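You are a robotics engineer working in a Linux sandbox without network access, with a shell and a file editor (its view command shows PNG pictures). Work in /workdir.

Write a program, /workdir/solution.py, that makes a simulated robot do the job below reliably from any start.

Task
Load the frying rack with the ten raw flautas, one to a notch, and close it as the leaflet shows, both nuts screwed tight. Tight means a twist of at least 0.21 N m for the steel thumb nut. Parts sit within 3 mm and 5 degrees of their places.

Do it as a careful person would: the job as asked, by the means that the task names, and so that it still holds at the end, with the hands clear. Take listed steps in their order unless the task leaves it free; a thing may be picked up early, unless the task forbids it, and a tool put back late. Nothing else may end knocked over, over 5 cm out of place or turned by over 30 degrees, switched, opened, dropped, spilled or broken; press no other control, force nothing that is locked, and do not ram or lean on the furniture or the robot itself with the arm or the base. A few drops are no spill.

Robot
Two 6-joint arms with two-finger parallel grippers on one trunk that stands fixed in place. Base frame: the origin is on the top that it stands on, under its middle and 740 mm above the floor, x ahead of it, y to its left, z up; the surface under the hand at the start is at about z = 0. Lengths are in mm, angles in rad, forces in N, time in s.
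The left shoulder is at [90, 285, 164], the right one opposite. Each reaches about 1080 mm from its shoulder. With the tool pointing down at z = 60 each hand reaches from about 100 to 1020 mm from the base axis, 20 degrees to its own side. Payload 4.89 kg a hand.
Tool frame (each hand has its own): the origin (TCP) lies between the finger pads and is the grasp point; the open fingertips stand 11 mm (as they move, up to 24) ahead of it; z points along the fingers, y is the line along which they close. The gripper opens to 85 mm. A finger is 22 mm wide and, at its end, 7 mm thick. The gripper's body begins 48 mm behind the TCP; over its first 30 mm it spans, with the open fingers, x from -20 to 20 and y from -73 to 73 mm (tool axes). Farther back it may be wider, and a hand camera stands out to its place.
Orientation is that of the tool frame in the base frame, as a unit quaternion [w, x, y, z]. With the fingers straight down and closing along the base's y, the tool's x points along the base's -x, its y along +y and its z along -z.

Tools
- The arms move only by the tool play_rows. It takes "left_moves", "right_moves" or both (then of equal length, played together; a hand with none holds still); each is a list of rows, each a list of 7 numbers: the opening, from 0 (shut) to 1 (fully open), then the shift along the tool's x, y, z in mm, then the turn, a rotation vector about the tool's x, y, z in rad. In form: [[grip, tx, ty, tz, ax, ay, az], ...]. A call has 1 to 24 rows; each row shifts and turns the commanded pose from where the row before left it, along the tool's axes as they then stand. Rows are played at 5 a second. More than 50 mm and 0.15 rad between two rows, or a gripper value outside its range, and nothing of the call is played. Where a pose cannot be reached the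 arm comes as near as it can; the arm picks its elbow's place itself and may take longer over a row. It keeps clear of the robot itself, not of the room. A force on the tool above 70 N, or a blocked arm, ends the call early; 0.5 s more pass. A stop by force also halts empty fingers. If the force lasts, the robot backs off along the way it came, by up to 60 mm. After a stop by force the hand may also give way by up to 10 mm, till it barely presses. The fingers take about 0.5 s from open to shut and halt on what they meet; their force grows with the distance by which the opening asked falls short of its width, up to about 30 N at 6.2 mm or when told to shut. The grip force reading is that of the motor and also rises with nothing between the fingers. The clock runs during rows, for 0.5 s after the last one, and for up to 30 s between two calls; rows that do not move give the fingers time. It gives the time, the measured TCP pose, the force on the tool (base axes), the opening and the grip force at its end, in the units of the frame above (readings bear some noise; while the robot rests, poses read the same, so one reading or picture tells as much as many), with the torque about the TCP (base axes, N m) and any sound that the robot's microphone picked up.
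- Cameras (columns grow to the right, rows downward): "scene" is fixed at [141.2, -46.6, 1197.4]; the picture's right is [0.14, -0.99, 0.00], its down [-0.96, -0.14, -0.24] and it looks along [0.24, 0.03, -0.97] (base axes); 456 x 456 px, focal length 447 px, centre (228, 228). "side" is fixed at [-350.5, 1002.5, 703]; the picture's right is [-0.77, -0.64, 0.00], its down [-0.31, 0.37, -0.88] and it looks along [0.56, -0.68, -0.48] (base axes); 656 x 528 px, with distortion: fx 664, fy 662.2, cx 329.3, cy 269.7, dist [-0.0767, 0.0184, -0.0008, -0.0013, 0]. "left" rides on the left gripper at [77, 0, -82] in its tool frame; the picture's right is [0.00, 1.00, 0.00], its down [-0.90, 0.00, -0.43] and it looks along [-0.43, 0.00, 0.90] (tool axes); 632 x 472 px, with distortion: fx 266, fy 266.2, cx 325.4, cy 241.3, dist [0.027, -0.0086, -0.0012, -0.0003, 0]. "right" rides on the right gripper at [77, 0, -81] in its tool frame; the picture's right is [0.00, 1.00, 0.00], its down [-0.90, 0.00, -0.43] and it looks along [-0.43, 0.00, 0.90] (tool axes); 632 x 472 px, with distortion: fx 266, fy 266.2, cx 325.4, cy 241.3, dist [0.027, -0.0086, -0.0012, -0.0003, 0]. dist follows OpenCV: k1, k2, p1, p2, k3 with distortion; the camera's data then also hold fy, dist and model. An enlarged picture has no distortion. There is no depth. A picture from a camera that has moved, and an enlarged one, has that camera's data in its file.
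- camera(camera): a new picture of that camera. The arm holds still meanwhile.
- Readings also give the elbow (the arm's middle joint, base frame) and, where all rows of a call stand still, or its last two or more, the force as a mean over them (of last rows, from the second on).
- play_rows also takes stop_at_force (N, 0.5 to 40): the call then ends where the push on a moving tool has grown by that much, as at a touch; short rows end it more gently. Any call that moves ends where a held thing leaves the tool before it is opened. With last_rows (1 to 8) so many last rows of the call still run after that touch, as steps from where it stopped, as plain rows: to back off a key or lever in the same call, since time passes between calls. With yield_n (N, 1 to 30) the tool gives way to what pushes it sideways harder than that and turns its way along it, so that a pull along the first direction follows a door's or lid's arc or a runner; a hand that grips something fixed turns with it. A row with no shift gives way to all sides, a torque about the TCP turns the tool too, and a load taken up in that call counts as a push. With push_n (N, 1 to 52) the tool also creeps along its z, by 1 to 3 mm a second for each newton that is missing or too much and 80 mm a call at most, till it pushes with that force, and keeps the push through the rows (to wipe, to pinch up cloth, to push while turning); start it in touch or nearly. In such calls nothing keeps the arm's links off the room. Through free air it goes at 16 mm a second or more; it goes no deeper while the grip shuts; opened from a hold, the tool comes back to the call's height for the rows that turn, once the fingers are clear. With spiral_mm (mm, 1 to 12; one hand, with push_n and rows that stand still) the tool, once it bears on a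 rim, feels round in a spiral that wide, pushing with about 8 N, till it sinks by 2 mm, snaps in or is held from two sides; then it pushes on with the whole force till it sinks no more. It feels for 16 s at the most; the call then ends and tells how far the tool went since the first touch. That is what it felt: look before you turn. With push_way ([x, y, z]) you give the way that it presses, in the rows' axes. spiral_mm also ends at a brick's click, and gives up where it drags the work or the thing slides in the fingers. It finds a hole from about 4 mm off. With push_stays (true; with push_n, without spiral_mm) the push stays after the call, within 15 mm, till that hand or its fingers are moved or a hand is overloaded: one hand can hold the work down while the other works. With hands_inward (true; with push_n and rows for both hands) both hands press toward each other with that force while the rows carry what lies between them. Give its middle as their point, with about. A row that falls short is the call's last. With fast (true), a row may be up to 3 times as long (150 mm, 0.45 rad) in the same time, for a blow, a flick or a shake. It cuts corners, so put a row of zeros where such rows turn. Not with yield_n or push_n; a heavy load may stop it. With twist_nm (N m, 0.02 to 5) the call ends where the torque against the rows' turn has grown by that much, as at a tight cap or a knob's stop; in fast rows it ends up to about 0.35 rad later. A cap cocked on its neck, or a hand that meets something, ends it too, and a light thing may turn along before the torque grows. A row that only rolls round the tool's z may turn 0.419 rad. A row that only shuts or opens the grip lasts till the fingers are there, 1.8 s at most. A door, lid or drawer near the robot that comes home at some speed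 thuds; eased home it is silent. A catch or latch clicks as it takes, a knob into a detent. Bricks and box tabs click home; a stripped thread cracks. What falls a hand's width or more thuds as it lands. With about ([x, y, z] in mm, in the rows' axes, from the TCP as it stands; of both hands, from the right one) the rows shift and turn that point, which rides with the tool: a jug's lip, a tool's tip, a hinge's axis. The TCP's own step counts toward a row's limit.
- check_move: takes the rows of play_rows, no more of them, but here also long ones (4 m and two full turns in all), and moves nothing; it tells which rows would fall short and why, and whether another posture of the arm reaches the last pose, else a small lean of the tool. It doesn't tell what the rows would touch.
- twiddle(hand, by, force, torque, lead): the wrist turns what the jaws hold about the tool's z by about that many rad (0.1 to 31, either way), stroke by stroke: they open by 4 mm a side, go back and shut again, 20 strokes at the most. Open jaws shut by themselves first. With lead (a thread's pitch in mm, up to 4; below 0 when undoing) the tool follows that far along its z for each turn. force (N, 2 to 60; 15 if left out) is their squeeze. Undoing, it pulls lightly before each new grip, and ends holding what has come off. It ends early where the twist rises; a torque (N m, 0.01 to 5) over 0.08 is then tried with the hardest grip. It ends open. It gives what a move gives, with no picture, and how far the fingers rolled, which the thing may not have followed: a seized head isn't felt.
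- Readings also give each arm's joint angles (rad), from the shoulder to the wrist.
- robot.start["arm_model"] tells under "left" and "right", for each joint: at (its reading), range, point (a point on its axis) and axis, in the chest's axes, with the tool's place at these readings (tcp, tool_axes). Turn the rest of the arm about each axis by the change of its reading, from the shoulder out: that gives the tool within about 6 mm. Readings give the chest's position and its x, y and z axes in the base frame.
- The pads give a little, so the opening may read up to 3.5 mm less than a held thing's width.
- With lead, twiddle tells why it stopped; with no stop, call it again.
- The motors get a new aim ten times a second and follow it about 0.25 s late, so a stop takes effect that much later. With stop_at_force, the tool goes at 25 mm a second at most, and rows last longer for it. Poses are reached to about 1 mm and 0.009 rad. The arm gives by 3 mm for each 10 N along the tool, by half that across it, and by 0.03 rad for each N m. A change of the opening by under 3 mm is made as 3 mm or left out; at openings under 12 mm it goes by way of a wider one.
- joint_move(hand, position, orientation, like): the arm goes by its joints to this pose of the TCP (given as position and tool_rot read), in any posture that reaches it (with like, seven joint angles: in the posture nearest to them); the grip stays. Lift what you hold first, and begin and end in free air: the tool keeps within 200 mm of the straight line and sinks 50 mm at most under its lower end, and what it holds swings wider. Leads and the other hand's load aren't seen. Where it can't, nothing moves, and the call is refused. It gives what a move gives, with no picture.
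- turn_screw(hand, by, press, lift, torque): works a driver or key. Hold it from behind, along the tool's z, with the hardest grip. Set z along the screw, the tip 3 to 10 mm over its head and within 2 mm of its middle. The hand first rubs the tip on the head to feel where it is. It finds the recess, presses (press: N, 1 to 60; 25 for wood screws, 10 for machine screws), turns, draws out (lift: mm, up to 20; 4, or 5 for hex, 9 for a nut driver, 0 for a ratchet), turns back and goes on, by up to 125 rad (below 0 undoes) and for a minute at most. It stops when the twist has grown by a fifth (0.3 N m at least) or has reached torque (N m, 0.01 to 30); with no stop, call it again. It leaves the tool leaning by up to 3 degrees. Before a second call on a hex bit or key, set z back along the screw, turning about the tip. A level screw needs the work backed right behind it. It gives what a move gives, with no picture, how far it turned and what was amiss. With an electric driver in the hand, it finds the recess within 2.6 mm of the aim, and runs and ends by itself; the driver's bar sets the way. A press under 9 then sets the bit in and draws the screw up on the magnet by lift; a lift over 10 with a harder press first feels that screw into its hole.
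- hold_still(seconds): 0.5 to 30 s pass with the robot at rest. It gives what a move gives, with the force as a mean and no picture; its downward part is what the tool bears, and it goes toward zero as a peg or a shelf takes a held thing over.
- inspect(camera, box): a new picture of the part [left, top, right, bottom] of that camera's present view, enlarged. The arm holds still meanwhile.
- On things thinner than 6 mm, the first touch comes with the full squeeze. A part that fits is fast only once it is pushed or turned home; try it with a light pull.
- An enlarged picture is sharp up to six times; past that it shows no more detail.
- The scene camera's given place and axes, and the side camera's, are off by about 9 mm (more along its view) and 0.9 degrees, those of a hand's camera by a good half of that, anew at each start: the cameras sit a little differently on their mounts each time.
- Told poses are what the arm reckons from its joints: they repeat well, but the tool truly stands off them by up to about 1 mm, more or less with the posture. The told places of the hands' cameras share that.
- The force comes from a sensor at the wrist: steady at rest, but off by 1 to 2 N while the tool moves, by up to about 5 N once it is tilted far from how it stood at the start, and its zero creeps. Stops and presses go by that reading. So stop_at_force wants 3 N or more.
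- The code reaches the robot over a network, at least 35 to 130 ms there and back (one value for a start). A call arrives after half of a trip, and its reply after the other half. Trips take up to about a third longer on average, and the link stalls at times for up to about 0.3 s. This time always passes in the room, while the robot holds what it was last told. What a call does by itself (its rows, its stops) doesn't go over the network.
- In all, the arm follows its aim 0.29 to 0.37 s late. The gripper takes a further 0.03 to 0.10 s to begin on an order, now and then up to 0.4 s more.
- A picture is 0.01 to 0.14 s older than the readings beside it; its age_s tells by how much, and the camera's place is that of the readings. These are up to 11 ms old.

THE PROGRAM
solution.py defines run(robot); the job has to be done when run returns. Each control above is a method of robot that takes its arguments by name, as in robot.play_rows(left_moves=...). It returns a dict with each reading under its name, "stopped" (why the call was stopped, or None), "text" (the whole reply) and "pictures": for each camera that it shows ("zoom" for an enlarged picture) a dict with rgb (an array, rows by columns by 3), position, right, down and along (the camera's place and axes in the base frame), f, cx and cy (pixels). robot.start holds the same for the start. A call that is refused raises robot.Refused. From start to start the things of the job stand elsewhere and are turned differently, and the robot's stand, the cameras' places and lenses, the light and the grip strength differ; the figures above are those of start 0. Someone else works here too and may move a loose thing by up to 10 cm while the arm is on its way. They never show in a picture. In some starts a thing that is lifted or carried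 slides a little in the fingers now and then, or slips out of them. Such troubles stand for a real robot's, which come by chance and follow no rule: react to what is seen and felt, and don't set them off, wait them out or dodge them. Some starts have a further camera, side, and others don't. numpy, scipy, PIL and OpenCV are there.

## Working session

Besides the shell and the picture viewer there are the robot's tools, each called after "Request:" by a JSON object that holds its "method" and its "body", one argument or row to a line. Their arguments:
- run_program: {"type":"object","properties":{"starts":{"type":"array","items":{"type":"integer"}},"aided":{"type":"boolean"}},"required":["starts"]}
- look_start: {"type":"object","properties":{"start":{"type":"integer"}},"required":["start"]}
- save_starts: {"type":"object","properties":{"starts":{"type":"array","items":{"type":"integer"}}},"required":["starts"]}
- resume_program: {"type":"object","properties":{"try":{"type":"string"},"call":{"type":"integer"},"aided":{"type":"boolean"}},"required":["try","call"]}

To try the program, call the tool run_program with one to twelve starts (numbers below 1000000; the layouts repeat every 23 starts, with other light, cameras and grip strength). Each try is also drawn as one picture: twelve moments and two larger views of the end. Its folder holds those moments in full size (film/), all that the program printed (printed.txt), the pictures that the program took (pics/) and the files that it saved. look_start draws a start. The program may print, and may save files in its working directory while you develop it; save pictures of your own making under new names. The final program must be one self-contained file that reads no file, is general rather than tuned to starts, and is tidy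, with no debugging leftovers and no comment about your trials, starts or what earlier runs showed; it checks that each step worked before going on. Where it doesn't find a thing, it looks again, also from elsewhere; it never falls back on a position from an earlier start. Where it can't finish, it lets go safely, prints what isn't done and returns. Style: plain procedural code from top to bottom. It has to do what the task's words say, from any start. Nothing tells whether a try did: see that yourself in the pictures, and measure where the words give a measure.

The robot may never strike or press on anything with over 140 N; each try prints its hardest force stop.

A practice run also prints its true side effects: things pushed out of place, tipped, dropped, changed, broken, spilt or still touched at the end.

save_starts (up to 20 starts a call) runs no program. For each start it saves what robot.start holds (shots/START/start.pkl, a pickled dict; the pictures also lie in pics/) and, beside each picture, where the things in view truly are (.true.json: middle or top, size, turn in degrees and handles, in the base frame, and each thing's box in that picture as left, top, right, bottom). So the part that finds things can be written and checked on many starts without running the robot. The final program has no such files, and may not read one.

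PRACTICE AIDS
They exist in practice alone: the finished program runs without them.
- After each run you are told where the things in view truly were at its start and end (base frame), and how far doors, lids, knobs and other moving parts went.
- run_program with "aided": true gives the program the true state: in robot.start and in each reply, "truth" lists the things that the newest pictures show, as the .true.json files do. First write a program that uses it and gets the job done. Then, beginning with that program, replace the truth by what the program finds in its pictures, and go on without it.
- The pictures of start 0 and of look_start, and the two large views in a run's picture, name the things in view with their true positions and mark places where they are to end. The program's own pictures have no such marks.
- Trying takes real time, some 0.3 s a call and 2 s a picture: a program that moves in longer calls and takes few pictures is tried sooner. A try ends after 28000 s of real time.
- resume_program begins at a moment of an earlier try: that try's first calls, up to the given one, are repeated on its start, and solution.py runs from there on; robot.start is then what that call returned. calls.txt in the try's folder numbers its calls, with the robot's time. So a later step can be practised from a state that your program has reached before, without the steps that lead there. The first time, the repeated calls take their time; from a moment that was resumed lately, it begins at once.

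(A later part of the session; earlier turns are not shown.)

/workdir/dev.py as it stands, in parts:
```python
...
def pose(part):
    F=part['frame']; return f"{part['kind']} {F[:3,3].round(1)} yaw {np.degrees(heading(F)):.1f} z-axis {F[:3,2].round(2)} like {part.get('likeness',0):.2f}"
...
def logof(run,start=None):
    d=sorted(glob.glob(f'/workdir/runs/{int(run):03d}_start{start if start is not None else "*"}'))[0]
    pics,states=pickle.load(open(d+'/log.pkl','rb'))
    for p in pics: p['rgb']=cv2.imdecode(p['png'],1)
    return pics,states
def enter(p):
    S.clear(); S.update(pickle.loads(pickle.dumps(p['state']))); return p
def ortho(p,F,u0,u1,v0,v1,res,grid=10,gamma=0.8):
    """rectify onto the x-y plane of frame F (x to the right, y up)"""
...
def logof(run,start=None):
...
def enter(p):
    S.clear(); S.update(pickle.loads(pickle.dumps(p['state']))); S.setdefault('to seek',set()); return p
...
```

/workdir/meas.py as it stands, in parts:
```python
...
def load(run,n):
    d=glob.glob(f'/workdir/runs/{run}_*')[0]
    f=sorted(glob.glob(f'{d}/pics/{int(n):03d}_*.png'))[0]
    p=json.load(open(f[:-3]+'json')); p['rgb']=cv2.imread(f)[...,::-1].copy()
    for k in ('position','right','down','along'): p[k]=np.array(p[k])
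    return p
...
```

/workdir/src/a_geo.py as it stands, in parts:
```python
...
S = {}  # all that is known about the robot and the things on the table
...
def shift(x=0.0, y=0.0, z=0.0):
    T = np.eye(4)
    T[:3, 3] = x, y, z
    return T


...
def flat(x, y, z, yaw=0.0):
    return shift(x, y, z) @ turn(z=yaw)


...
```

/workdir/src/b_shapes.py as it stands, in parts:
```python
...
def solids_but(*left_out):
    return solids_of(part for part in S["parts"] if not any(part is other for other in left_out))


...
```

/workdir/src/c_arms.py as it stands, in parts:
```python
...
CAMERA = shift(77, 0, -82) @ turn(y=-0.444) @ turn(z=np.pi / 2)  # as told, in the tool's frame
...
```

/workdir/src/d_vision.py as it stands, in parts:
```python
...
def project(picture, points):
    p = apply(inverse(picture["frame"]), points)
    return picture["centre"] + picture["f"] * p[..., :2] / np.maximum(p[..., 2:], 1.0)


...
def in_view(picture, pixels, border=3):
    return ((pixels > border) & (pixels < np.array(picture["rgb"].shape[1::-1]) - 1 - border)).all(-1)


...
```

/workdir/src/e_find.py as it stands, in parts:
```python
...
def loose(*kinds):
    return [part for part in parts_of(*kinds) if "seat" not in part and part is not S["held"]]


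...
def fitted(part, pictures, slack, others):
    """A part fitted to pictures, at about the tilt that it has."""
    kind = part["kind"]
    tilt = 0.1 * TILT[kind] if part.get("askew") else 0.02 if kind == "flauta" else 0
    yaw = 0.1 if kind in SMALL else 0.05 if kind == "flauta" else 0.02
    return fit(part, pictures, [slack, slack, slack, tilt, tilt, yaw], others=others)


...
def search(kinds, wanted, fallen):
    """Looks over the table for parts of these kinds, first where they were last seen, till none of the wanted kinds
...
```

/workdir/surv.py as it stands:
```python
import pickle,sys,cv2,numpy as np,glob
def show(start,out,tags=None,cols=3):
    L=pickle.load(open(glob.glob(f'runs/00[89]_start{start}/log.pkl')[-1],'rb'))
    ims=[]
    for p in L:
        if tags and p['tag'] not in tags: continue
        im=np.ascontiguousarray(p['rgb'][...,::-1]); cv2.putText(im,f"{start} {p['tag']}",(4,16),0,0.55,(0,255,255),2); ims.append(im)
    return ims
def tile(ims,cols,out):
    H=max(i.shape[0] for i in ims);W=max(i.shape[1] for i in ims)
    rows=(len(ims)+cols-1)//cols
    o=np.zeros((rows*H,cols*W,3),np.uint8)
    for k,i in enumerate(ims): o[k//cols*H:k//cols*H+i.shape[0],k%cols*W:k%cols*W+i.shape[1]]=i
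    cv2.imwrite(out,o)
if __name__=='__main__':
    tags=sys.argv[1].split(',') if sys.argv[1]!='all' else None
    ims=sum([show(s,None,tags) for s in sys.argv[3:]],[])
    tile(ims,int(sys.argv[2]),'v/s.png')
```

View /workdir/v/s.png

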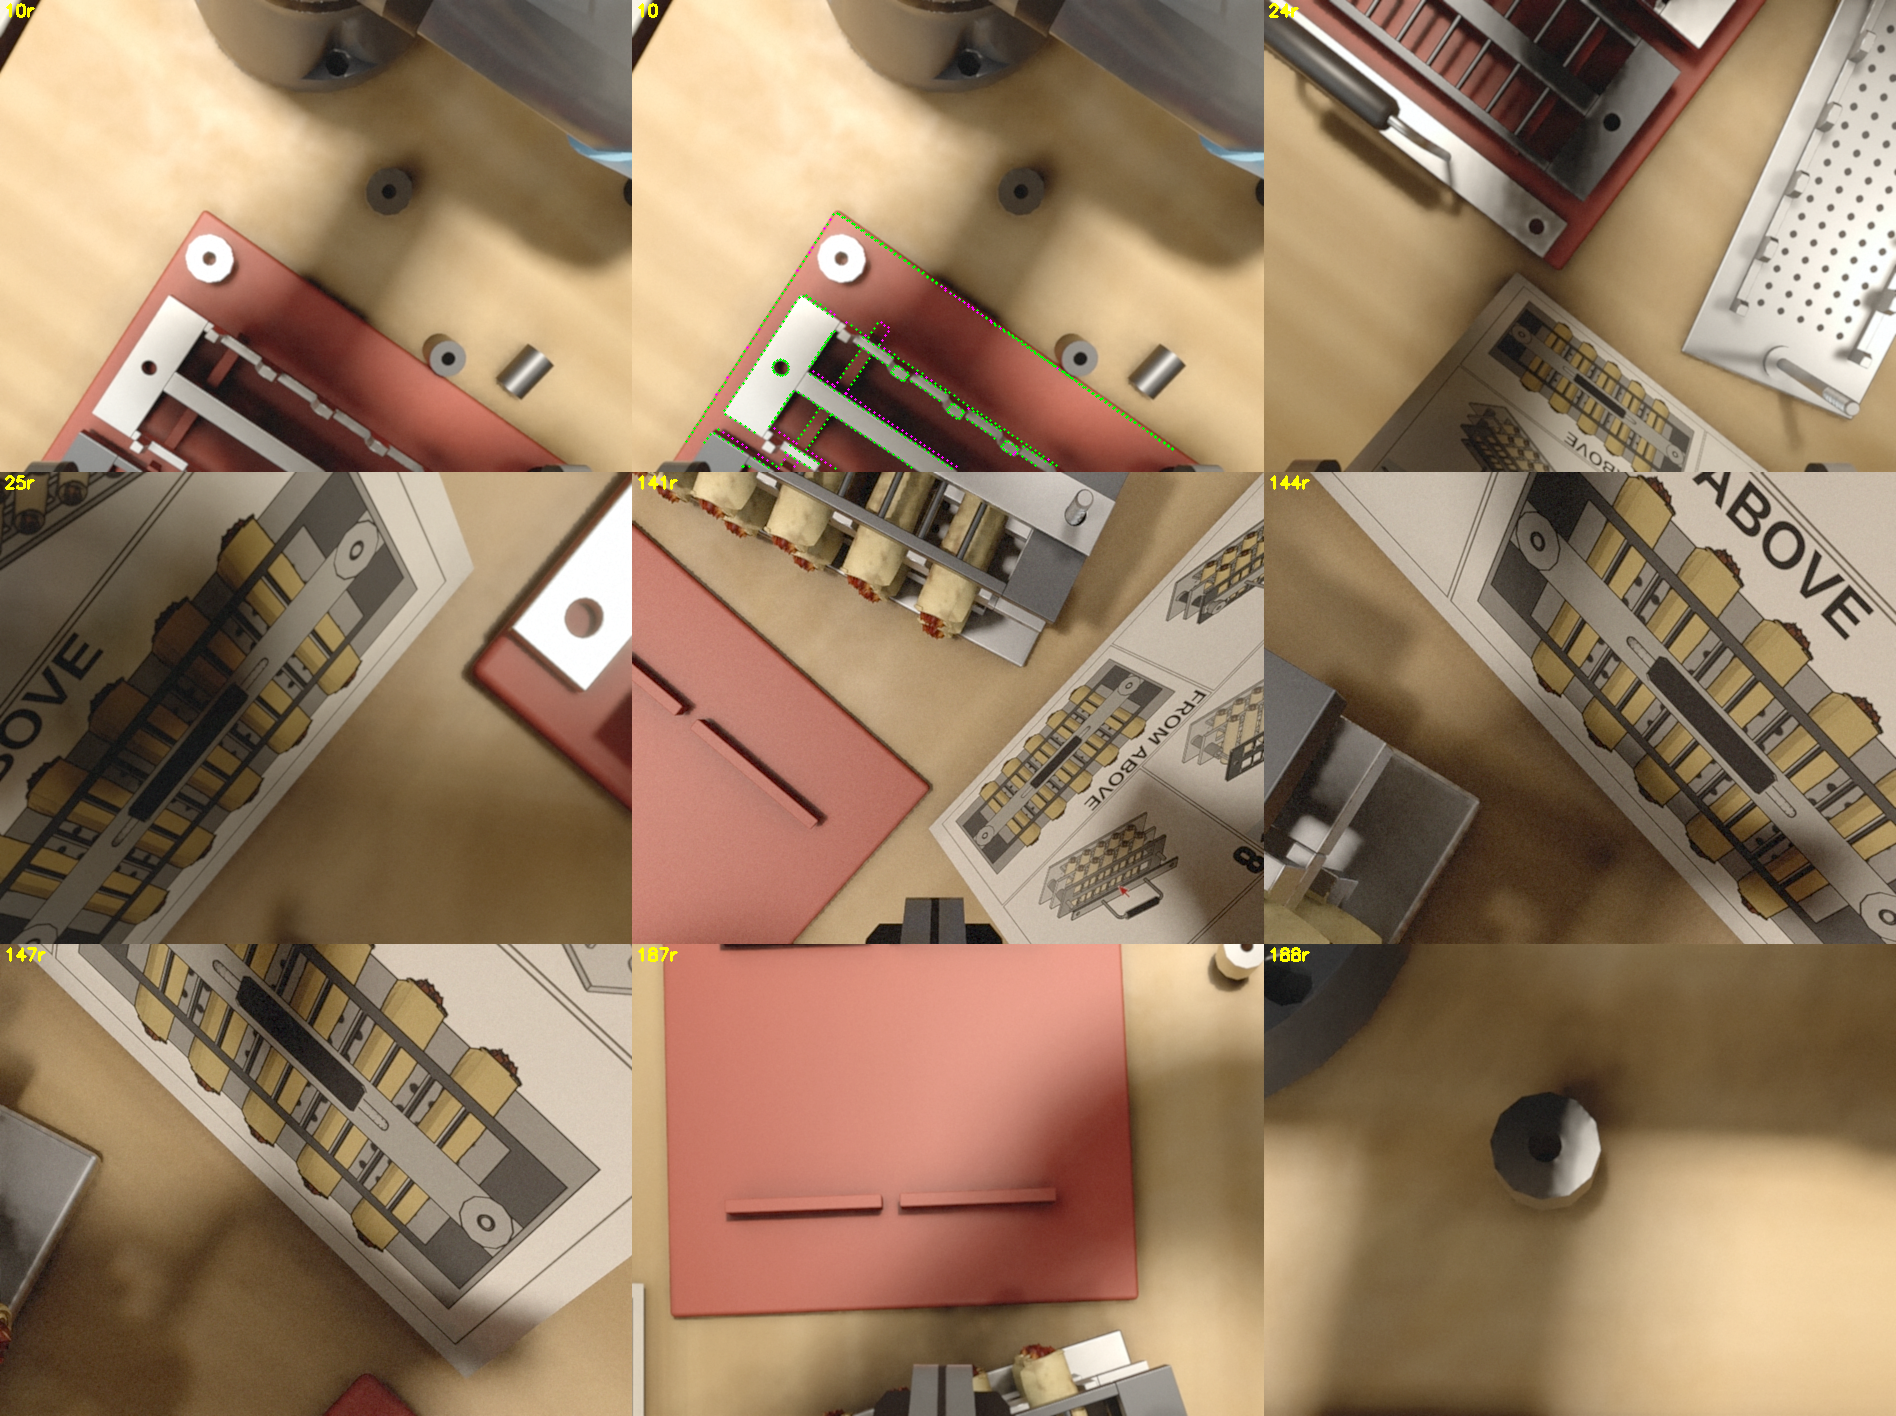

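```bash
cd /workdir && cat > /tmp/st2.py <<'E'
import glob,re,collections
import numpy as np
D=collections.defaultdict(list)
for f in sorted(glob.glob('runs/0[23]*/log.txt')):
    if f<'runs/028': continue
    kind=None
    for l in open(f):
        m=re.search(r'==== FILL (\w+)',l)
        if m: kind=m.group(1)
        w=f[5:-8]+l.split()[0]
        m=re.search(r'refit -> True \[(.*?)\] (\w+)\[.*L([\d.]+)',l)
        if m: D['refit '+m.group(2)].append((float(m.group(3)),w))
        m=re.search(r'sits -> (\w+) (\w+) L([\d.]+)',l)
        if m: D['sits %s %s'%(m.group(2),m.group(1))].append((float(m.group(3)),w))
        m=re.search(r'look_in_hand -> .*kept ([\d.]+) slid ([\d.]+)',l)
        if m: D['hand '+kind].append((max(float(m.group(1)),float(m.group(2))),w))
        m=re.search(r'follow_rack -> .*L([\d.]+)',l)
        if m: D['rack '+kind].append((float(m.group(1)),w))
        m=re.search(r'screw_on -> .*L([\d.]+)',l)
        if m and 'rise 0.0 ' not in l: D['screw'].append((float(m.group(1)),w))
        m=re.search(r'candidates -> base 0: \[.*?\]([\d.]+)',l)
        if m: D['find rack '+str(kind)].append((float(m.group(1)),w))
for k in sorted(D):
    v=sorted(D[k]); a=np.array([x for x,_ in v]); print('%-20s n%4d med %.2f p5 %.2f'%(k,len(a),np.median(a),np.percentile(a,5)),' '.join('%.2f(%s)'%x for x in v[:3]))
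E
python3 /tmp/st2.py; python3 - <<'E'
import json,glob
j=json.load(open(glob.glob('/workdir/shots/0/**/*scene*.true.json',recursive=True)[0])); print(str(j)[:600])
names=set()
for f in glob.glob('/workdir/shots/*/**/*.true.json',recursive=True):
    j=json.load(open(f)); 
    for t in (j if isinstance(j,list) else sum([v for v in j.values() if isinstance(v,list)],[])): names.add(t.get('name'))
print(names)
E
```

```text
{'time_s': 0.0, 'things': [{'name': 'rack base', 'centre': [321.0, -19.0, 59.0], 'size': [280.0, 124.0, 117.0], 'yaw': 122.0, 'tilt': 0, 'foot_top_z': [0.0, 117.0], 'box': [167, 229, 282, 313]}, {'name': 'raw flauta', 'centre': [276.0, 389.0, 20.0], 'size': [24.0, 23.0, 132.0], 'yaw': -89.0, 'tilt': 90, 'foot_top_z': [8.0, 31.0], 'box': [58, 239, 78, 292]}, {'name': 'raw flauta', 'centre': [277.0, 342.0, 20.0], 'size': [24.0, 23.0, 132.0], 'yaw': -89.0, 'tilt': 90, 'foot_top_z': [8.0, 31.0], 'box': [76, 240, 95, 294]}, {'name': 'raw flauta', 'centre': [278.0, 295.0, 20.0], 'size': [24.0, 23.0,
{'rack base', 'dark spacer', 'raw flauta', 'notched tier'}Traceback (most recent call last):
  File "/tmp/st2.py", line 10, in <module>
    w=f[5:-8]+l.split()[0]
              ~~~~~~~~~^^^
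IndexError: list index out of range
```

```bash
cd /workdir && cat > /tmp/t6.py <<'E'
exec(open('/workdir/dev.py').read())
pics,_=logof(38,226)
for n in (114,125,129):
    p=enter(pics[n]); part=loose('grid')[0]
    f=fitted(part,[p],4,solids_but(part)); print(n,pose(f))
    for d in ((10,0),(0,10),(0,20.7),(30,30),(-50,0)):
        g=fitted(dict(part,frame=shift(*d)@part['frame']),[p],4,solids_but(part)); print('    ',d,pose(g))
# the leaflet's foot in the first pictures of the rack
ims=[]
for run,s in ((38,207),(38,208),(38,211),(38,214),(38,215),(38,221),(38,222),(38,226),(36,200),(36,201),(36,202),(36,204)):
    pics,_=logof(run,s)
    best=max(range(1,7),key=lambda n: in_view(pics[n],project(pics[n],np.array([[520,y,0] for y in range(-150,300,10)]))).sum())
    p=pics[best]; enter(pics[20]); p['frame']=p['tool']@CAMERA@S['mount']['right']
    ims.append(ortho(p,flat(0,0,0,-np.pi/2),-350,200,470,570,0.6,grid=20,gamma=0.7))
cv2.imwrite('v/s.png',np.hstack([np.vstack(ims[:6]),np.vstack(ims[6:])]))
E
python3 /tmp/t6.py
```

```text
114 grid [ 419.9 -245.    19.6] yaw 90.0 z-axis [0. 0. 1.] like 0.39
     (10, 0) grid [ 419.9 -245.    19.6] yaw 90.0 z-axis [0. 0. 1.] like 0.38
     (0, 10) grid [ 419.9 -245.    19.6] yaw 90.0 z-axis [0. 0. 1.] like 0.39
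     (0, 20.7) grid [ 420.2 -223.9   18.8] yaw 90.0 z-axis [0. 0. 1.] like 0.28
     (30, 30) grid [ 451.6 -217.1   19.8] yaw 89.9 z-axis [0. 0. 1.] like 0.10
     (-50, 0) grid [ 367.8 -245.3   20.5] yaw 90.1 z-axis [0. 0. 1.] like 0.13
125 grid [ 420.1 -245.    19.6] yaw 89.9 z-axis [0. 0. 1.] like 0.41
     (10, 0) grid [ 420.1 -245.    19.5] yaw 89.9 z-axis [0. 0. 1.] like 0.41
     (0, 10) grid [ 420.1 -245.    19.5] yaw 89.9 z-axis [0. 0. 1.] like 0.41
     (0, 20.7) grid [ 420.6 -223.8   18.5] yaw 89.9 z-axis [0. 0. 1.] like 0.27
     (30, 30) grid [ 457.8 -216.9   19.7] yaw 89.7 z-axis [0. 0. 1.] like 0.10
     (-50, 0) grid [ 368.  -245.1   20.4] yaw 90.0 z-axis [0. 0. 1.] like 0.14
129 grid [ 419.9 -245.2   19.9] yaw 90.0 z-axis [0. 0. 1.] like 0.41
     (10, 0) grid [ 419.9 -245.2   19.9] yaw 90.0 z-axis [0. 0. 1.] like 0.42
     (0, 10) grid [ 419.9 -245.1   19.9] yaw 90.0 z-axis [0. 0. 1.] like 0.41
     (0, 20.7) grid [ 419.9 -225.3   20. ] yaw 90.0 z-axis [0. 0. 1.] like 0.33
     (30, 30) grid [ 458.5 -224.    18.4] yaw 90.1 z-axis [0. 0. 1.] like 0.13
     (-50, 0) grid [ 373.9 -245.9   20.1] yaw 90.0 z-axis [0. 0. 1.] like 0.21
```

View /workdir/v/s.png

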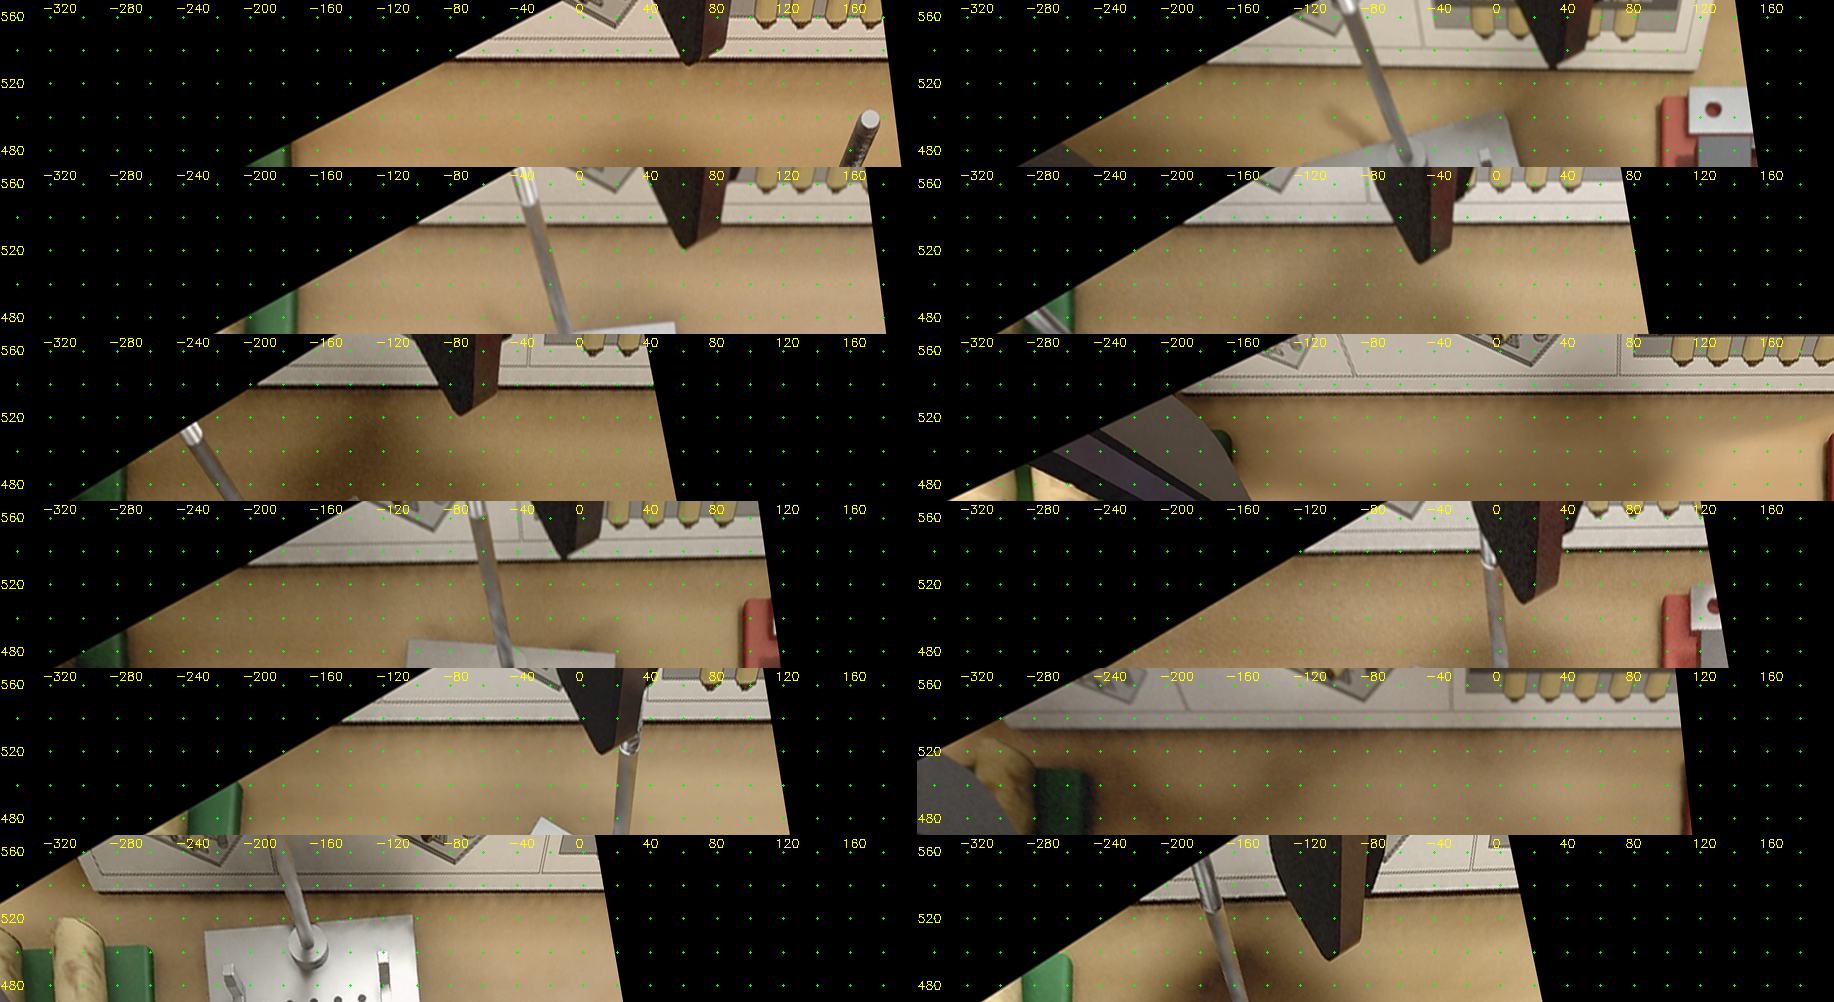

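```bash
cd /workdir && ls && wc -l src/*.py && cat src/a_geo.py src/b_shapes.py
```

```text
bird.py
br.sh
build.py
cal1.py
dev.py
ed.py
hooks.py
lg.sh
meas.py
mont.py
ortho.py
pics
res.py
resm.py
runs
shots
show.py
solution.py
src
src_old1
src_old2
src_old3
src_old4
src_old5
src_old6
src_old7
src_old8
start0
stress.py
surv.py
truth.py
v
xlib.py
   96 src/a_geo.py
  153 src/b_shapes.py
  263 src/c_arms.py
  275 src/d_vision.py
  368 src/e_find.py
  629 src/f_job.py
 1784 total
"""Loads the frying rack with ten flautas and closes it in the leaflet's order.

Lengths are in mm and angles in rad. A frame is a 4 x 4 matrix, in the base frame unless its name says otherwise.
"""
import functools
import itertools

import cv2
import numpy as np
from scipy import ndimage
from scipy.optimize import least_squares
from scipy.spatial import cKDTree
from scipy.spatial.transform import Rotation

S = {}  # all that is known about the robot and the things on the table


class GiveUp(Exception):
    """The job can't go on; the message tells why."""


class Setback(Exception):
    """A step went wrong in a way that a new attempt may mend."""


# ---------------------------------------------------------------- frames

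def shift(x=0.0, y=0.0, z=0.0):
    T = np.eye(4)
    T[:3, 3] = x, y, z
    return T


def turn(x=0.0, y=0.0, z=0.0):
    T = np.eye(4)
    T[:3, :3] = Rotation.from_rotvec([x, y, z]).as_matrix()
    return T


def inverse(T):
    return np.linalg.inv(T)


def apply(T, points):
    return np.asarray(points, float) @ T[:3, :3].T + T[:3, 3]


def rotvec(T):
    return Rotation.from_matrix(T[:3, :3]).as_rotvec()


def heading(T):
    return np.arctan2(T[1, 0], T[0, 0])


def roll_of(T):
    """How far a frame is turned about its x, from having its z up."""
    return np.arctan2(T[2, 1], T[2, 2])


def wrap(angle, period=2 * np.pi):
    return (angle + period / 2) % period - period / 2


def norm(v):
    return np.linalg.norm(v, axis=-1)


def unit(v):
    return v / np.maximum(norm(v), 1e-9)[..., None]


def place_of(thing):
    """Where a part is, or the camera that took a picture."""
    return thing["frame"][:3, 3]


def flat(x, y, z, yaw=0.0):
    return shift(x, y, z) @ turn(z=yaw)


DOWN = turn(y=np.pi)


def pointing(position, yaw, pitch=0.0):
    """A tool frame with the fingers down. At yaw 0 the camera is on the robot's side; pitch raises the camera."""
    return flat(*position, yaw) @ DOWN @ turn(y=pitch)


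def lean_and_yaw(T):
    """Splits a tool's orientation into a yaw and the lean (a rotation vector) that follows it."""
    axis = np.cross([0, 0, -1.0], T[:3, 2])
    lean = unit(axis) * np.arctan2(norm(axis), -T[2, 2])
    return lean, heading(turn(*-lean) @ T @ DOWN)


# ---------------------------------------------------------------- shapes
# A shape is a list of solids. A part is a dict with its kind (the name of its shape) and its frame.

def box(x0, x1, y0, y1, z0, z1, seen=True):
    """A block; seen tells whether its edges are looked for in pictures."""
    low, high = np.array([x0, y0, z0], float), np.array([x1, y1, z1], float)
    return dict(frame=shift(*(low + high) / 2), half=abs(high - low) / 2, round=False, seen=seen, holes=[])


def rod(frame, radius, z0, z1, bore=0.0, seen=True):
    """A round bar along the z of a frame, with the radius of its bore."""
    return dict(frame=frame @ shift(z=(z0 + z1) / 2), half=np.array([radius, radius, abs(z1 - z0) / 2]),
                round=True, seen=seen, holes=[(0, 0, bore)] if bore else [])


def drilled(solid, holes):
    x0, y0 = solid["frame"][:2, 3]
    return dict(solid, holes=[(x - x0, y - y0, radius) for x, y, radius in holes])


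def teeth(z0, z1, seen):
    """The teeth between the notches: blocks with narrower tops, of which only the upper faces are looked for."""
    spans = [(x - 7.5, x + 7.5, 3) for x in (-60.75, -20.25, 20.25, 60.75)] + [(-106, -93.75, 2), (93.75, 106, 2)]
    blocks = [box(x0, x1, y - 3, y + 3, z0, z1 - 4.5, seen=False) for x0, x1, _ in spans for y in (-RAIL, RAIL)]
    return blocks + [dict(box(x0 + cut, x1 - cut, y - 3, y + 3, z1 - 4.5, z1, seen and cut == 3), sides=False)
                     for x0, x1, cut in spans for y in (-RAIL, RAIL)]


def plate_frame():
    ends = [drilled(box(s * 108, s * 136, -45, 45, 0, 8), [(s * POST, 0, 5)]) for s in (-1, 1)]
    return ends + [box(-110, 110, y - w, y + w, 0, 8) for y, w in ((-RAIL, 3), (0, 7), (RAIL, 3))]


POST, POST_TOP, RAIL, ROD_PITCH, BAR = 122.0, 117.0, 42.0, 20.7, 75.7
NOTCHES = (-81.0, -40.5, 0.0, 40.5, 81.0)
DOTS = np.array([(11.5 * i, 14.0 * j, 8.0) for i in range(-8, 9) for j in range(-2, 3)])
ALONG_X, ALONG_Y = turn(y=np.pi / 2), turn(x=np.pi / 2)
SHAPES = {
    "base": [drilled(box(-138, 138, -60, 60, 0, 8), [(x, y, 2.25) for x, y, _ in DOTS])]
    + [box(-101, 101, y - 3, y + 3, 8, 13, seen=False) for y in (-RAIL, RAIL)] + teeth(13, 27, False)
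    + [rod(shift(x), 11, 8, 13.5) for x in (-POST, POST)]
    + [dict(rod(shift(x), 3.9, 13.5, POST_TOP - 2), ends=False) for x in (-POST, POST)]
    + [dict(rod(shift(x), 3.05, POST_TOP - 0.5, POST_TOP), sides=False) for x in (-POST, POST)],
    "tier": plate_frame() + teeth(8, 21, True),
    "grid": plate_frame() + [rod(shift(ROD_PITCH * i, 0, 4) @ ALONG_Y, 1.5, -40, 40) for i in range(-4, 5)],
    "handle": [dict(drilled(box(-136, 136, -12.8, 12.8, 0, 5), [(-POST, 0, 5), (POST, 0, 5)]), polished=True),
               dict(rod(shift(z=BAR) @ ALONG_X, 8.9, -38, 38), ends=False),
               dict(rod(shift(z=BAR) @ ALONG_X, 6.7, -40, 40), sides=False),
               rod(shift(z=BAR) @ ALONG_X, 3, -55, 55, seen=False)]
    + [dict(rod(shift(x), 1.8, 5, 60), ends=False) for x in (-55.3, 55.3)]
    + [rod(shift(x), 3, 60, BAR, seen=False) for x in (-55.3, 55.3)],
    "tray": [box(-143.5, 143.5, -148.5, 148.5, 0, 8)]
    + [dict(box(-105, 105, y - 4, y + 4, 8, 20), sides=False) for y in (-84.5, 84.5)],
    "board": [box(-143.5, 143.5, -124, 124, 0, 8)],
    "spacer": [rod(np.eye(4), 11, -15, 15, bore=4.5)],
    "nut": [rod(np.eye(4), 13.75, -6, 6, bore=4.3), rod(np.eye(4), 9, -14, -6, bore=4.3)],
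    "flauta": [rod(ALONG_X, 12, -66, 66)],
}


def solids_of(parts):
    return [dict(solid, frame=part["frame"] @ solid["frame"])
            for part in parts for solid in part.get("shape", SHAPES[part["kind"]])]


def solids_but(*left_out):
    return solids_of(part for part in S["parts"] if not any(part is other for other in left_out))


def within(solid, points):
    """Points in the solid's own frame."""
    return (points - solid["frame"][:3, 3]) @ solid["frame"][:3, :3]


def distance(solid, points):
    """How far the points lie outside a solid; below 0 inside it."""
    p = abs(within(solid, points))
    if solid["round"]:
        d = np.stack([np.hypot(p[..., 0], p[..., 1]), p[..., 2]], -1) - solid["half"][1:]
    else:
        d = p - solid["half"]
    return norm(np.maximum(d, 0)) + np.minimum(d.max(-1), 0)


def hidden(points, eye, solids, margin=-0.3):
    """Which points can't be seen from the eye; the solids count as grown by the margin."""
    out = np.zeros(len(points), bool)
    for solid in solids:
        start, half = within(solid, eye), solid["half"] + margin
        way = within(solid, points) - start + 1e-9
        a, b = (-half - start) / way, (half - start) / way
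        enter, leave = np.minimum(a, b).max(1), np.maximum(a, b).min(1)
        if solid["round"]:
            square = (way[:, :2] ** 2).sum(1)
            nearest = -way[:, :2] @ start[:2] / square
            depth = np.sqrt(np.maximum(nearest ** 2 + (half[0] ** 2 - start[:2] @ start[:2]) / square, 0))
            enter, leave = np.maximum(enter, nearest - depth), np.minimum(leave, nearest + depth)
        out |= (enter < leave) & (enter < 1) & (leave > 0)
    return out


def line(a, b, step):
    n = max(int(norm(b - a) / step), 3)
    return a + (np.arange(n)[:, None] + 0.5) / n * (b - a), np.tile(unit(b - a), (n, 1))


def circle(centre, radius, step):
    n = max(int(2 * np.pi * radius / step), 6)
    angle = np.arange(n) * 2 * np.pi / n
    cos, sin, zero = np.cos(angle), np.sin(angle), np.zeros(n)
    return centre + radius * np.stack([cos, sin, zero], 1), np.stack([-sin, cos, zero], 1)


def solid_edges(solid, eye, step):
    """The edges of one solid that face the eye, as pairs of points and their directions, in the solid's frame.
    A polished face that is seen at a glancing angle mirrors what it stands on, and doesn't show."""
    eye, half, edges = within(solid, eye), solid["half"], []
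    before = half + 0.45 * norm(eye) * solid.get("polished", False)
    for side in (-1, 1):
        face_shows = side * eye[2] > before[2]
        if face_shows:
            edges += [circle([x, y, side * half[2]], r, step / 2) for x, y, r in solid["holes"]]
        if solid["round"]:
            points, ways = circle([0, 0, side * half[2]], half[0], step * 0.7)
            shows = face_shows | (points[:, :2] @ eye[:2] > half[0] ** 2) & solid.get("sides", True)
            if solid.get("ends", True):
                edges.append((points[shows], ways[shows]))
            if solid.get("sides", True) and norm(eye[:2]) > half[0] + 0.12 * abs(eye[2]):
                angle = np.arctan2(eye[1], eye[0]) + side * np.arccos(half[0] / norm(eye[:2]))
                middle = half[0] * np.array([np.cos(angle), np.sin(angle), 0])
                edges.append(line(middle - [0, 0, half[2]], middle + [0, 0, half[2]], step))
    if not solid["round"]:
        for axis, signs in itertools.product(range(3), itertools.product((-1, 1), repeat=2)):
            corner = np.insert(signs, axis, 0)
            if (corner * eye > before).any() and half[axis] > 5 if solid.get("sides", True) else corner[2] > 0:
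                reach = np.eye(3)[axis] * half
                edges.append(line(corner * half - reach, corner * half + reach, step))
    return edges


def outline(part, eye, step, others=()):
    """Points on the edges of a part that show from the eye, and the edges' directions there."""
    solids, points, ways = solids_of([part]), [], []
    for solid in solids:
        if solid["seen"]:
            p, w = map(np.concatenate, zip(*solid_edges(solid, eye, step), np.zeros((2, 0, 3))))
            p = apply(solid["frame"], p)
            free = np.all([distance(other, p) > 0.3 for other in solids if other is not solid] + [p[:, 2] > -99], 0)
            points.append(p[free])
            ways.append(w[free] @ solid["frame"][:3, :3].T)
    points, ways = np.concatenate(points), np.concatenate(ways)
    shows = ~hidden(points, eye, solids + list(others))
    return points[shows], ways[shows]
```

```bash
cd /workdir && cat src/c_arms.py
```

```text
# ---------------------------------------------------------------- the arms
SIDE = {"right": 1.0, "left": -1.0}
FULL_OPENING = 85.0
WRIST_TO_TCP, WRIST_OUT, WRIST_SIDE = 242.0, 100.0, 133.5
CAMERA = shift(77, 0, -82) @ turn(y=-0.444) @ turn(z=np.pi / 2)  # as told, in the tool's frame
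TABLE = box(-500, 1500, -1500, 1500, -100, 0)
BACK_WALL = dict(box(0, 400, -1500, 1500, -300, 900), frame=shift(515) @ turn(y=0.47) @ shift(200, 0, 300))
CAMERA_POLE = box(-200, 55, -110, 110, 0, 1200)
RACK_ROOM = box(60, 600, -350, 400, 0, POST_TOP)


def call(name, **arguments):
    try:
        reply = getattr(S["robot"], name)(**arguments)
    except S["robot"].Refused as refusal:
        raise Setback("%s was refused: %s" % (name, refusal))
    if "left_position" in reply:
        S["reading"] = reply
    if S["held"]:
        S["held"]["frame"] = tool() @ S["held"]["in hand"]
    return reply


def reading(name):
    """A reading of the hand that is at work."""
    return np.array(S["reading"][S["hand"] + "_" + name], float)


def tool():
    return shift(*reading("position")) @ turn(*Rotation.from_quat(np.roll(reading("tool_rot"), -1)).as_rotvec())


def shoulder():
    return S["shoulders"][S["hand"]]


def posture(T):
    """The arm's swing and the wrist's roll at a tool frame, and the wrist's joints; None where it can't get there."""
    mirror = np.array([1, SIDE[S["hand"]], 1])
    along, across = T[:3, 2] * mirror, T[:3, 1] * mirror * mirror[1]
    wrist = (T[:3, 3] - shoulder()) * mirror - WRIST_TO_TCP * along
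    if norm(wrist[:2]) < WRIST_SIDE + 25:
        return None
    swing = np.arctan2(wrist[1], wrist[0]) - np.arcsin(WRIST_SIDE / norm(wrist[:2]))
    side = np.array([-np.sin(swing), np.cos(swing), 0])
    axis = unit(np.cross(along, side))
    zero = unit(side - along * (side @ along))
    roll = np.arctan2(np.cross(zero, across) @ along, zero @ across)
    joints = np.array([wrist, wrist - WRIST_OUT * axis, wrist - WRIST_OUT * axis - WRIST_SIDE * side])
    if abs(roll) > 2.95 or not 145 < norm(joints[2]) < 800:
        return None
    return swing, roll, shoulder() + joints * mirror


def fingertip(width):
    return np.interp(width, [20, 26, 38, 60, 85], [24, 23.4, 22, 18.5, 11])


def fingers(width):
    """The gripper as far as its camera sees it, in the tool's frame."""
    tip, y = fingertip(width), width / 2
    steps = [(11, y, y + 7, tip - 7, tip), (11, y, y + 13.5, tip - 28, tip - 7), (11, y, y + 19, tip - 37, tip - 28),
             (20, 7, y + 30, tip - 48, tip - 37), (20, 7, y / 2 + 46, -40, tip - 48), (20, 7, y / 4 + 62, -75, -40)]
    return [box(-x, x, s * y0, s * y1, z0, z1) for x, y0, y1, z0, z1 in steps for s in (-1, 1)]


def skin(solids, step):
    """Points all over the surface of solids."""
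    points = []
    for solid in solids:
        half = solid["half"]
        p = np.stack(np.meshgrid(*[np.linspace(-h, h, int(2 * h / step) + 2) for h in half]), -1).reshape(-1, 3)
        p = p[(abs(p) > half - 0.01).any(1)]
        if solid["round"]:
            p[:, :2] = unit(p[:, :2]) * abs(p[:, :2]).max(1)[:, None]
        points.append(apply(solid["frame"], p))
    return np.concatenate(points)


@functools.lru_cache(None)
def hand_skin(width):
    palm = [box(-30, 30, -40, 40, -95, -48)]
    body = [rod(np.eye(4), 42, -200, -95), box(62, 102, -22, 22, -112, -77), box(30, 80, -16, 16, -126, -100)]
    return np.concatenate([skin(fingers(width)[:6], 4), skin(fingers(width)[6:] + palm, 6), skin(body, 11)])


@functools.lru_cache(None)
def kind_skin(kind):
    return skin(SHAPES[kind], 5 if kind in ("spacer", "nut", "flauta") else 9)


def part_skin(part):
    return apply(part["frame"], kind_skin(part["kind"]))


def gap(points, solids, most=30.0):
    """The least distance between points and solids, up to most."""
    tree = cKDTree(points) if len(solids) > 12 else None
    for solid in solids:
        near = points
        if tree and norm(solid["half"]) < 200:
            near = points[tree.query_ball_point(solid["frame"][:3, 3], max(norm(solid["half"]) + most, 0))]
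        if len(near):
            most = min(most, distance(solid, near).min())
    return most


def obstacles(*left_out):
    """The solids of all that the hand may hit, the table first."""
    feet = [dict(rod(shift(x, y), 68, 0, 230), own=True) for x, y, _ in S["shoulders"].values()]
    return [TABLE, BACK_WALL, CAMERA_POLE] + feet + solids_but(S["held"], *left_out)


def clearance(T, width, solids, loaded=False):
    """How far the hand, its wrist and maybe its load keep from solids at a tool frame; below 0 if they hit or the
    arm can't get there."""
    arm, points = posture(T), hand_skin(round(width))
    if arm is None:
        return -99.0
    if loaded and S["held"]:
        points = np.concatenate([points, apply(S["held"]["in hand"], kind_skin(S["held"]["kind"]))])
    return min(gap(apply(T, points), solids), gap(arm[2], [s for s in solids if "own" not in s], 92.0) - 62)


def path(start, end, step):
    """Tool frames along a straight way that bends round the arm's own foot and keeps the wrist from winding up."""
    def frame(share):
        p = a + share * (b - a)
        p[:2] *= max(1.0, min(norm(a[:2]), norm(b[:2])) / norm(p[:2]))
        return shift(*shoulder() + p) @ turn(*lean0 + share * (lean1 - lean0)) @ turn(z=yaw0 + share * swing) @ DOWN

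    def longest_step(n):
        frames = [frame(i / n) for i in range(n + 1)]
        steps = [inverse(T) @ after for T, after in zip(frames, frames[1:])]
        return max(max(norm(T[:3, 3]), 320 * norm(rotvec(T))) for T in steps)

    (lean0, yaw0), (lean1, yaw1) = lean_and_yaw(start), lean_and_yaw(end)
    arms = posture(start), posture(end)
    about = SIDE[S["hand"]] * (arms[1][0] - arms[0][0] - arms[1][1] + arms[0][1]) if all(arms) else 0.0
    swing = about + wrap(yaw1 - yaw0 - about)
    a, b = start[:3, 3] - shoulder(), end[:3, 3] - shoulder()
    n = int(np.ceil(24 * longest_step(24) / step - 0.01))
    while 24 < n < 1000 and longest_step(n) > 1.05 * step:
        n += n // 4
    return [frame(i / n) for i in range(1, n + 1)]


def route(stations, step):
    stations = [aim()] + list(stations)
    return [frame for a, b in zip(stations, stations[1:]) for frame in path(a, b, step)]


def aim():
    """The tool frame that the arm was last told to take; the one that it reads strays a little from it."""
    return S["aim"].setdefault(S["hand"], tool())


def reckon(share):
    """Brings the aim nearer to the reading by a share, or onto it where the two can't belong together."""
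    error = inverse(aim()) @ tool()
    if norm(error[:3, 3]) > 2.2 or norm(rotvec(error)) > 0.02:
        share = 1.0
    S["aim"][S["hand"]] = aim() @ shift(*share * error[:3, 3]) @ turn(*share * rotvec(error))


def rows_for(frames):
    steps = [inverse(a) @ b for a, b in zip([aim()] + frames, frames)]
    grip = S["opening"][S["hand"]] / FULL_OPENING
    return [[grip, *map(float, step[:3, 3]), *map(float, rotvec(step))] for step in steps]


def play(frames, **options):
    """Moves the hand through frames, one to a row. Gives whether a force stopped it."""
    frames, stopped = frames + (frames[-1:] or [aim()]), False
    while frames and not stopped:
        batch, frames = frames[:24], frames[24:]
        way = unit(batch[-1][:3, 3] - aim()[:3, 3])
        reply = call("play_rows", **{S["hand"] + "_moves": rows_for(batch)}, **options)
        stopped, short = bool(reply["stopped"]), tool()[:3, 3] - batch[-1][:3, 3]
        S["aim"][S["hand"]] = shift(*way * (way @ short)) @ batch[-1] if stopped else batch[-1]
        if stopped:
            reckon(0.0)
        elif norm(short) > 7 or any("out of reach" in key for key in reply):
            reckon(1.0)
            raise Setback("the arm can't get where it was sent")
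    if S["held"] and not holds(S["held"]):
        raise Setback("the %s left the fingers" % S["held"]["kind"])
    return stopped


def move(*stations):
    """Moves the hand through free air, straight from station to station."""
    for _ in range(2):
        if play(route(stations, 30.0 if S["held"] else 44.0)):
            raise Setback("the hand was stopped on its way")
        reckon(0.4)
        if norm(tool()[:3, 3] - stations[-1][:3, 3]) < 3:
            return
        stations = stations[-1:]
    raise Setback("the hand didn't get where it was sent")


def raised(T, z):
    return shift(z=max(z - T[2, 3], 0)) @ T


def passes(*stations):
    """Whether the arm, with the fingers as they now stand, gets through these tool frames clear of the robot itself."""
    frames = route(stations, 100.0)
    frames = frames[::-(len(frames) // 24 + 1)][::-1]
    return not frames or not any(
        "fall short" in key for key in call("check_move", **{S["hand"] + "_moves": rows_for(frames)}))


def reachable(*stations):
    """Whether the hand gets to these tool frames by a high way."""
    return passes(raised(aim(), 230), raised(stations[0], 230), *stations)


def travel(goal):
    """Moves the hand to a tool frame by the lowest way that is clear, wherever the rack may have got to."""
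    start, solids, tight = aim(), obstacles() + [RACK_ROOM], []
    open_air = pointing([400, -300 * SIDE[S["hand"]], 330], 0)
    heights = [z for z in range(70, 440, 20) if z > min(start[2, 3], goal[2, 3], 420) - 20]
    for z, via in [(z, []) for z in heights] + [(230, [open_air])]:
        way, least = [raised(start, z), *via, raised(goal, z)], 30.0
        for T in way[:1] + [T for a, b in zip(way, way[1:]) for T in path(a, b, 35.0)]:
            least = min(least, clearance(T, S["opening"][S["hand"]], solids, loaded=True))
            if least < 0:
                break
        if least <= 15:
            tight.append((least + z / 1000, way))
        elif passes(*way, goal):
            return move(*way, goal)
    for _, way in sorted(tight, key=lambda entry: -entry[0]):
        if way[0][2, 3] > 200 and passes(*way, goal):
            return move(*way, goal)
    raise Setback("the hand has no clear way")


def feel(goal, force, step=5.0):
    """Moves the hand to a tool frame close by, in short steps. Gives whether it met something with that force."""
    return play(route([goal], step), stop_at_force=force)


def set_opening(width):
    S["opening"][S["hand"]] = float(width)
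    call("play_rows", **{S["hand"] + "_moves": [[width / FULL_OPENING, 0, 0, 0, 0, 0, 0]] * 2})


def park(wide=False):
    """Takes the hand aside; wide swings the whole arm out of the other one's way."""
    side = SIDE[S["hand"]]
    goal = pointing([190, -820 * side, 350], -1.3 * side) if wide else pointing([430, -480 * side, 330], 0)
    if norm(tool()[:3, 3] - goal[:3, 3]) > 10:
        travel(goal)


def use(hand, wide=False):
    """Puts a hand to work, with the other one out of its way."""
    S["hand"] = "left" if hand == "right" else "right"
    park(wide)
    S["hand"] = hand
```

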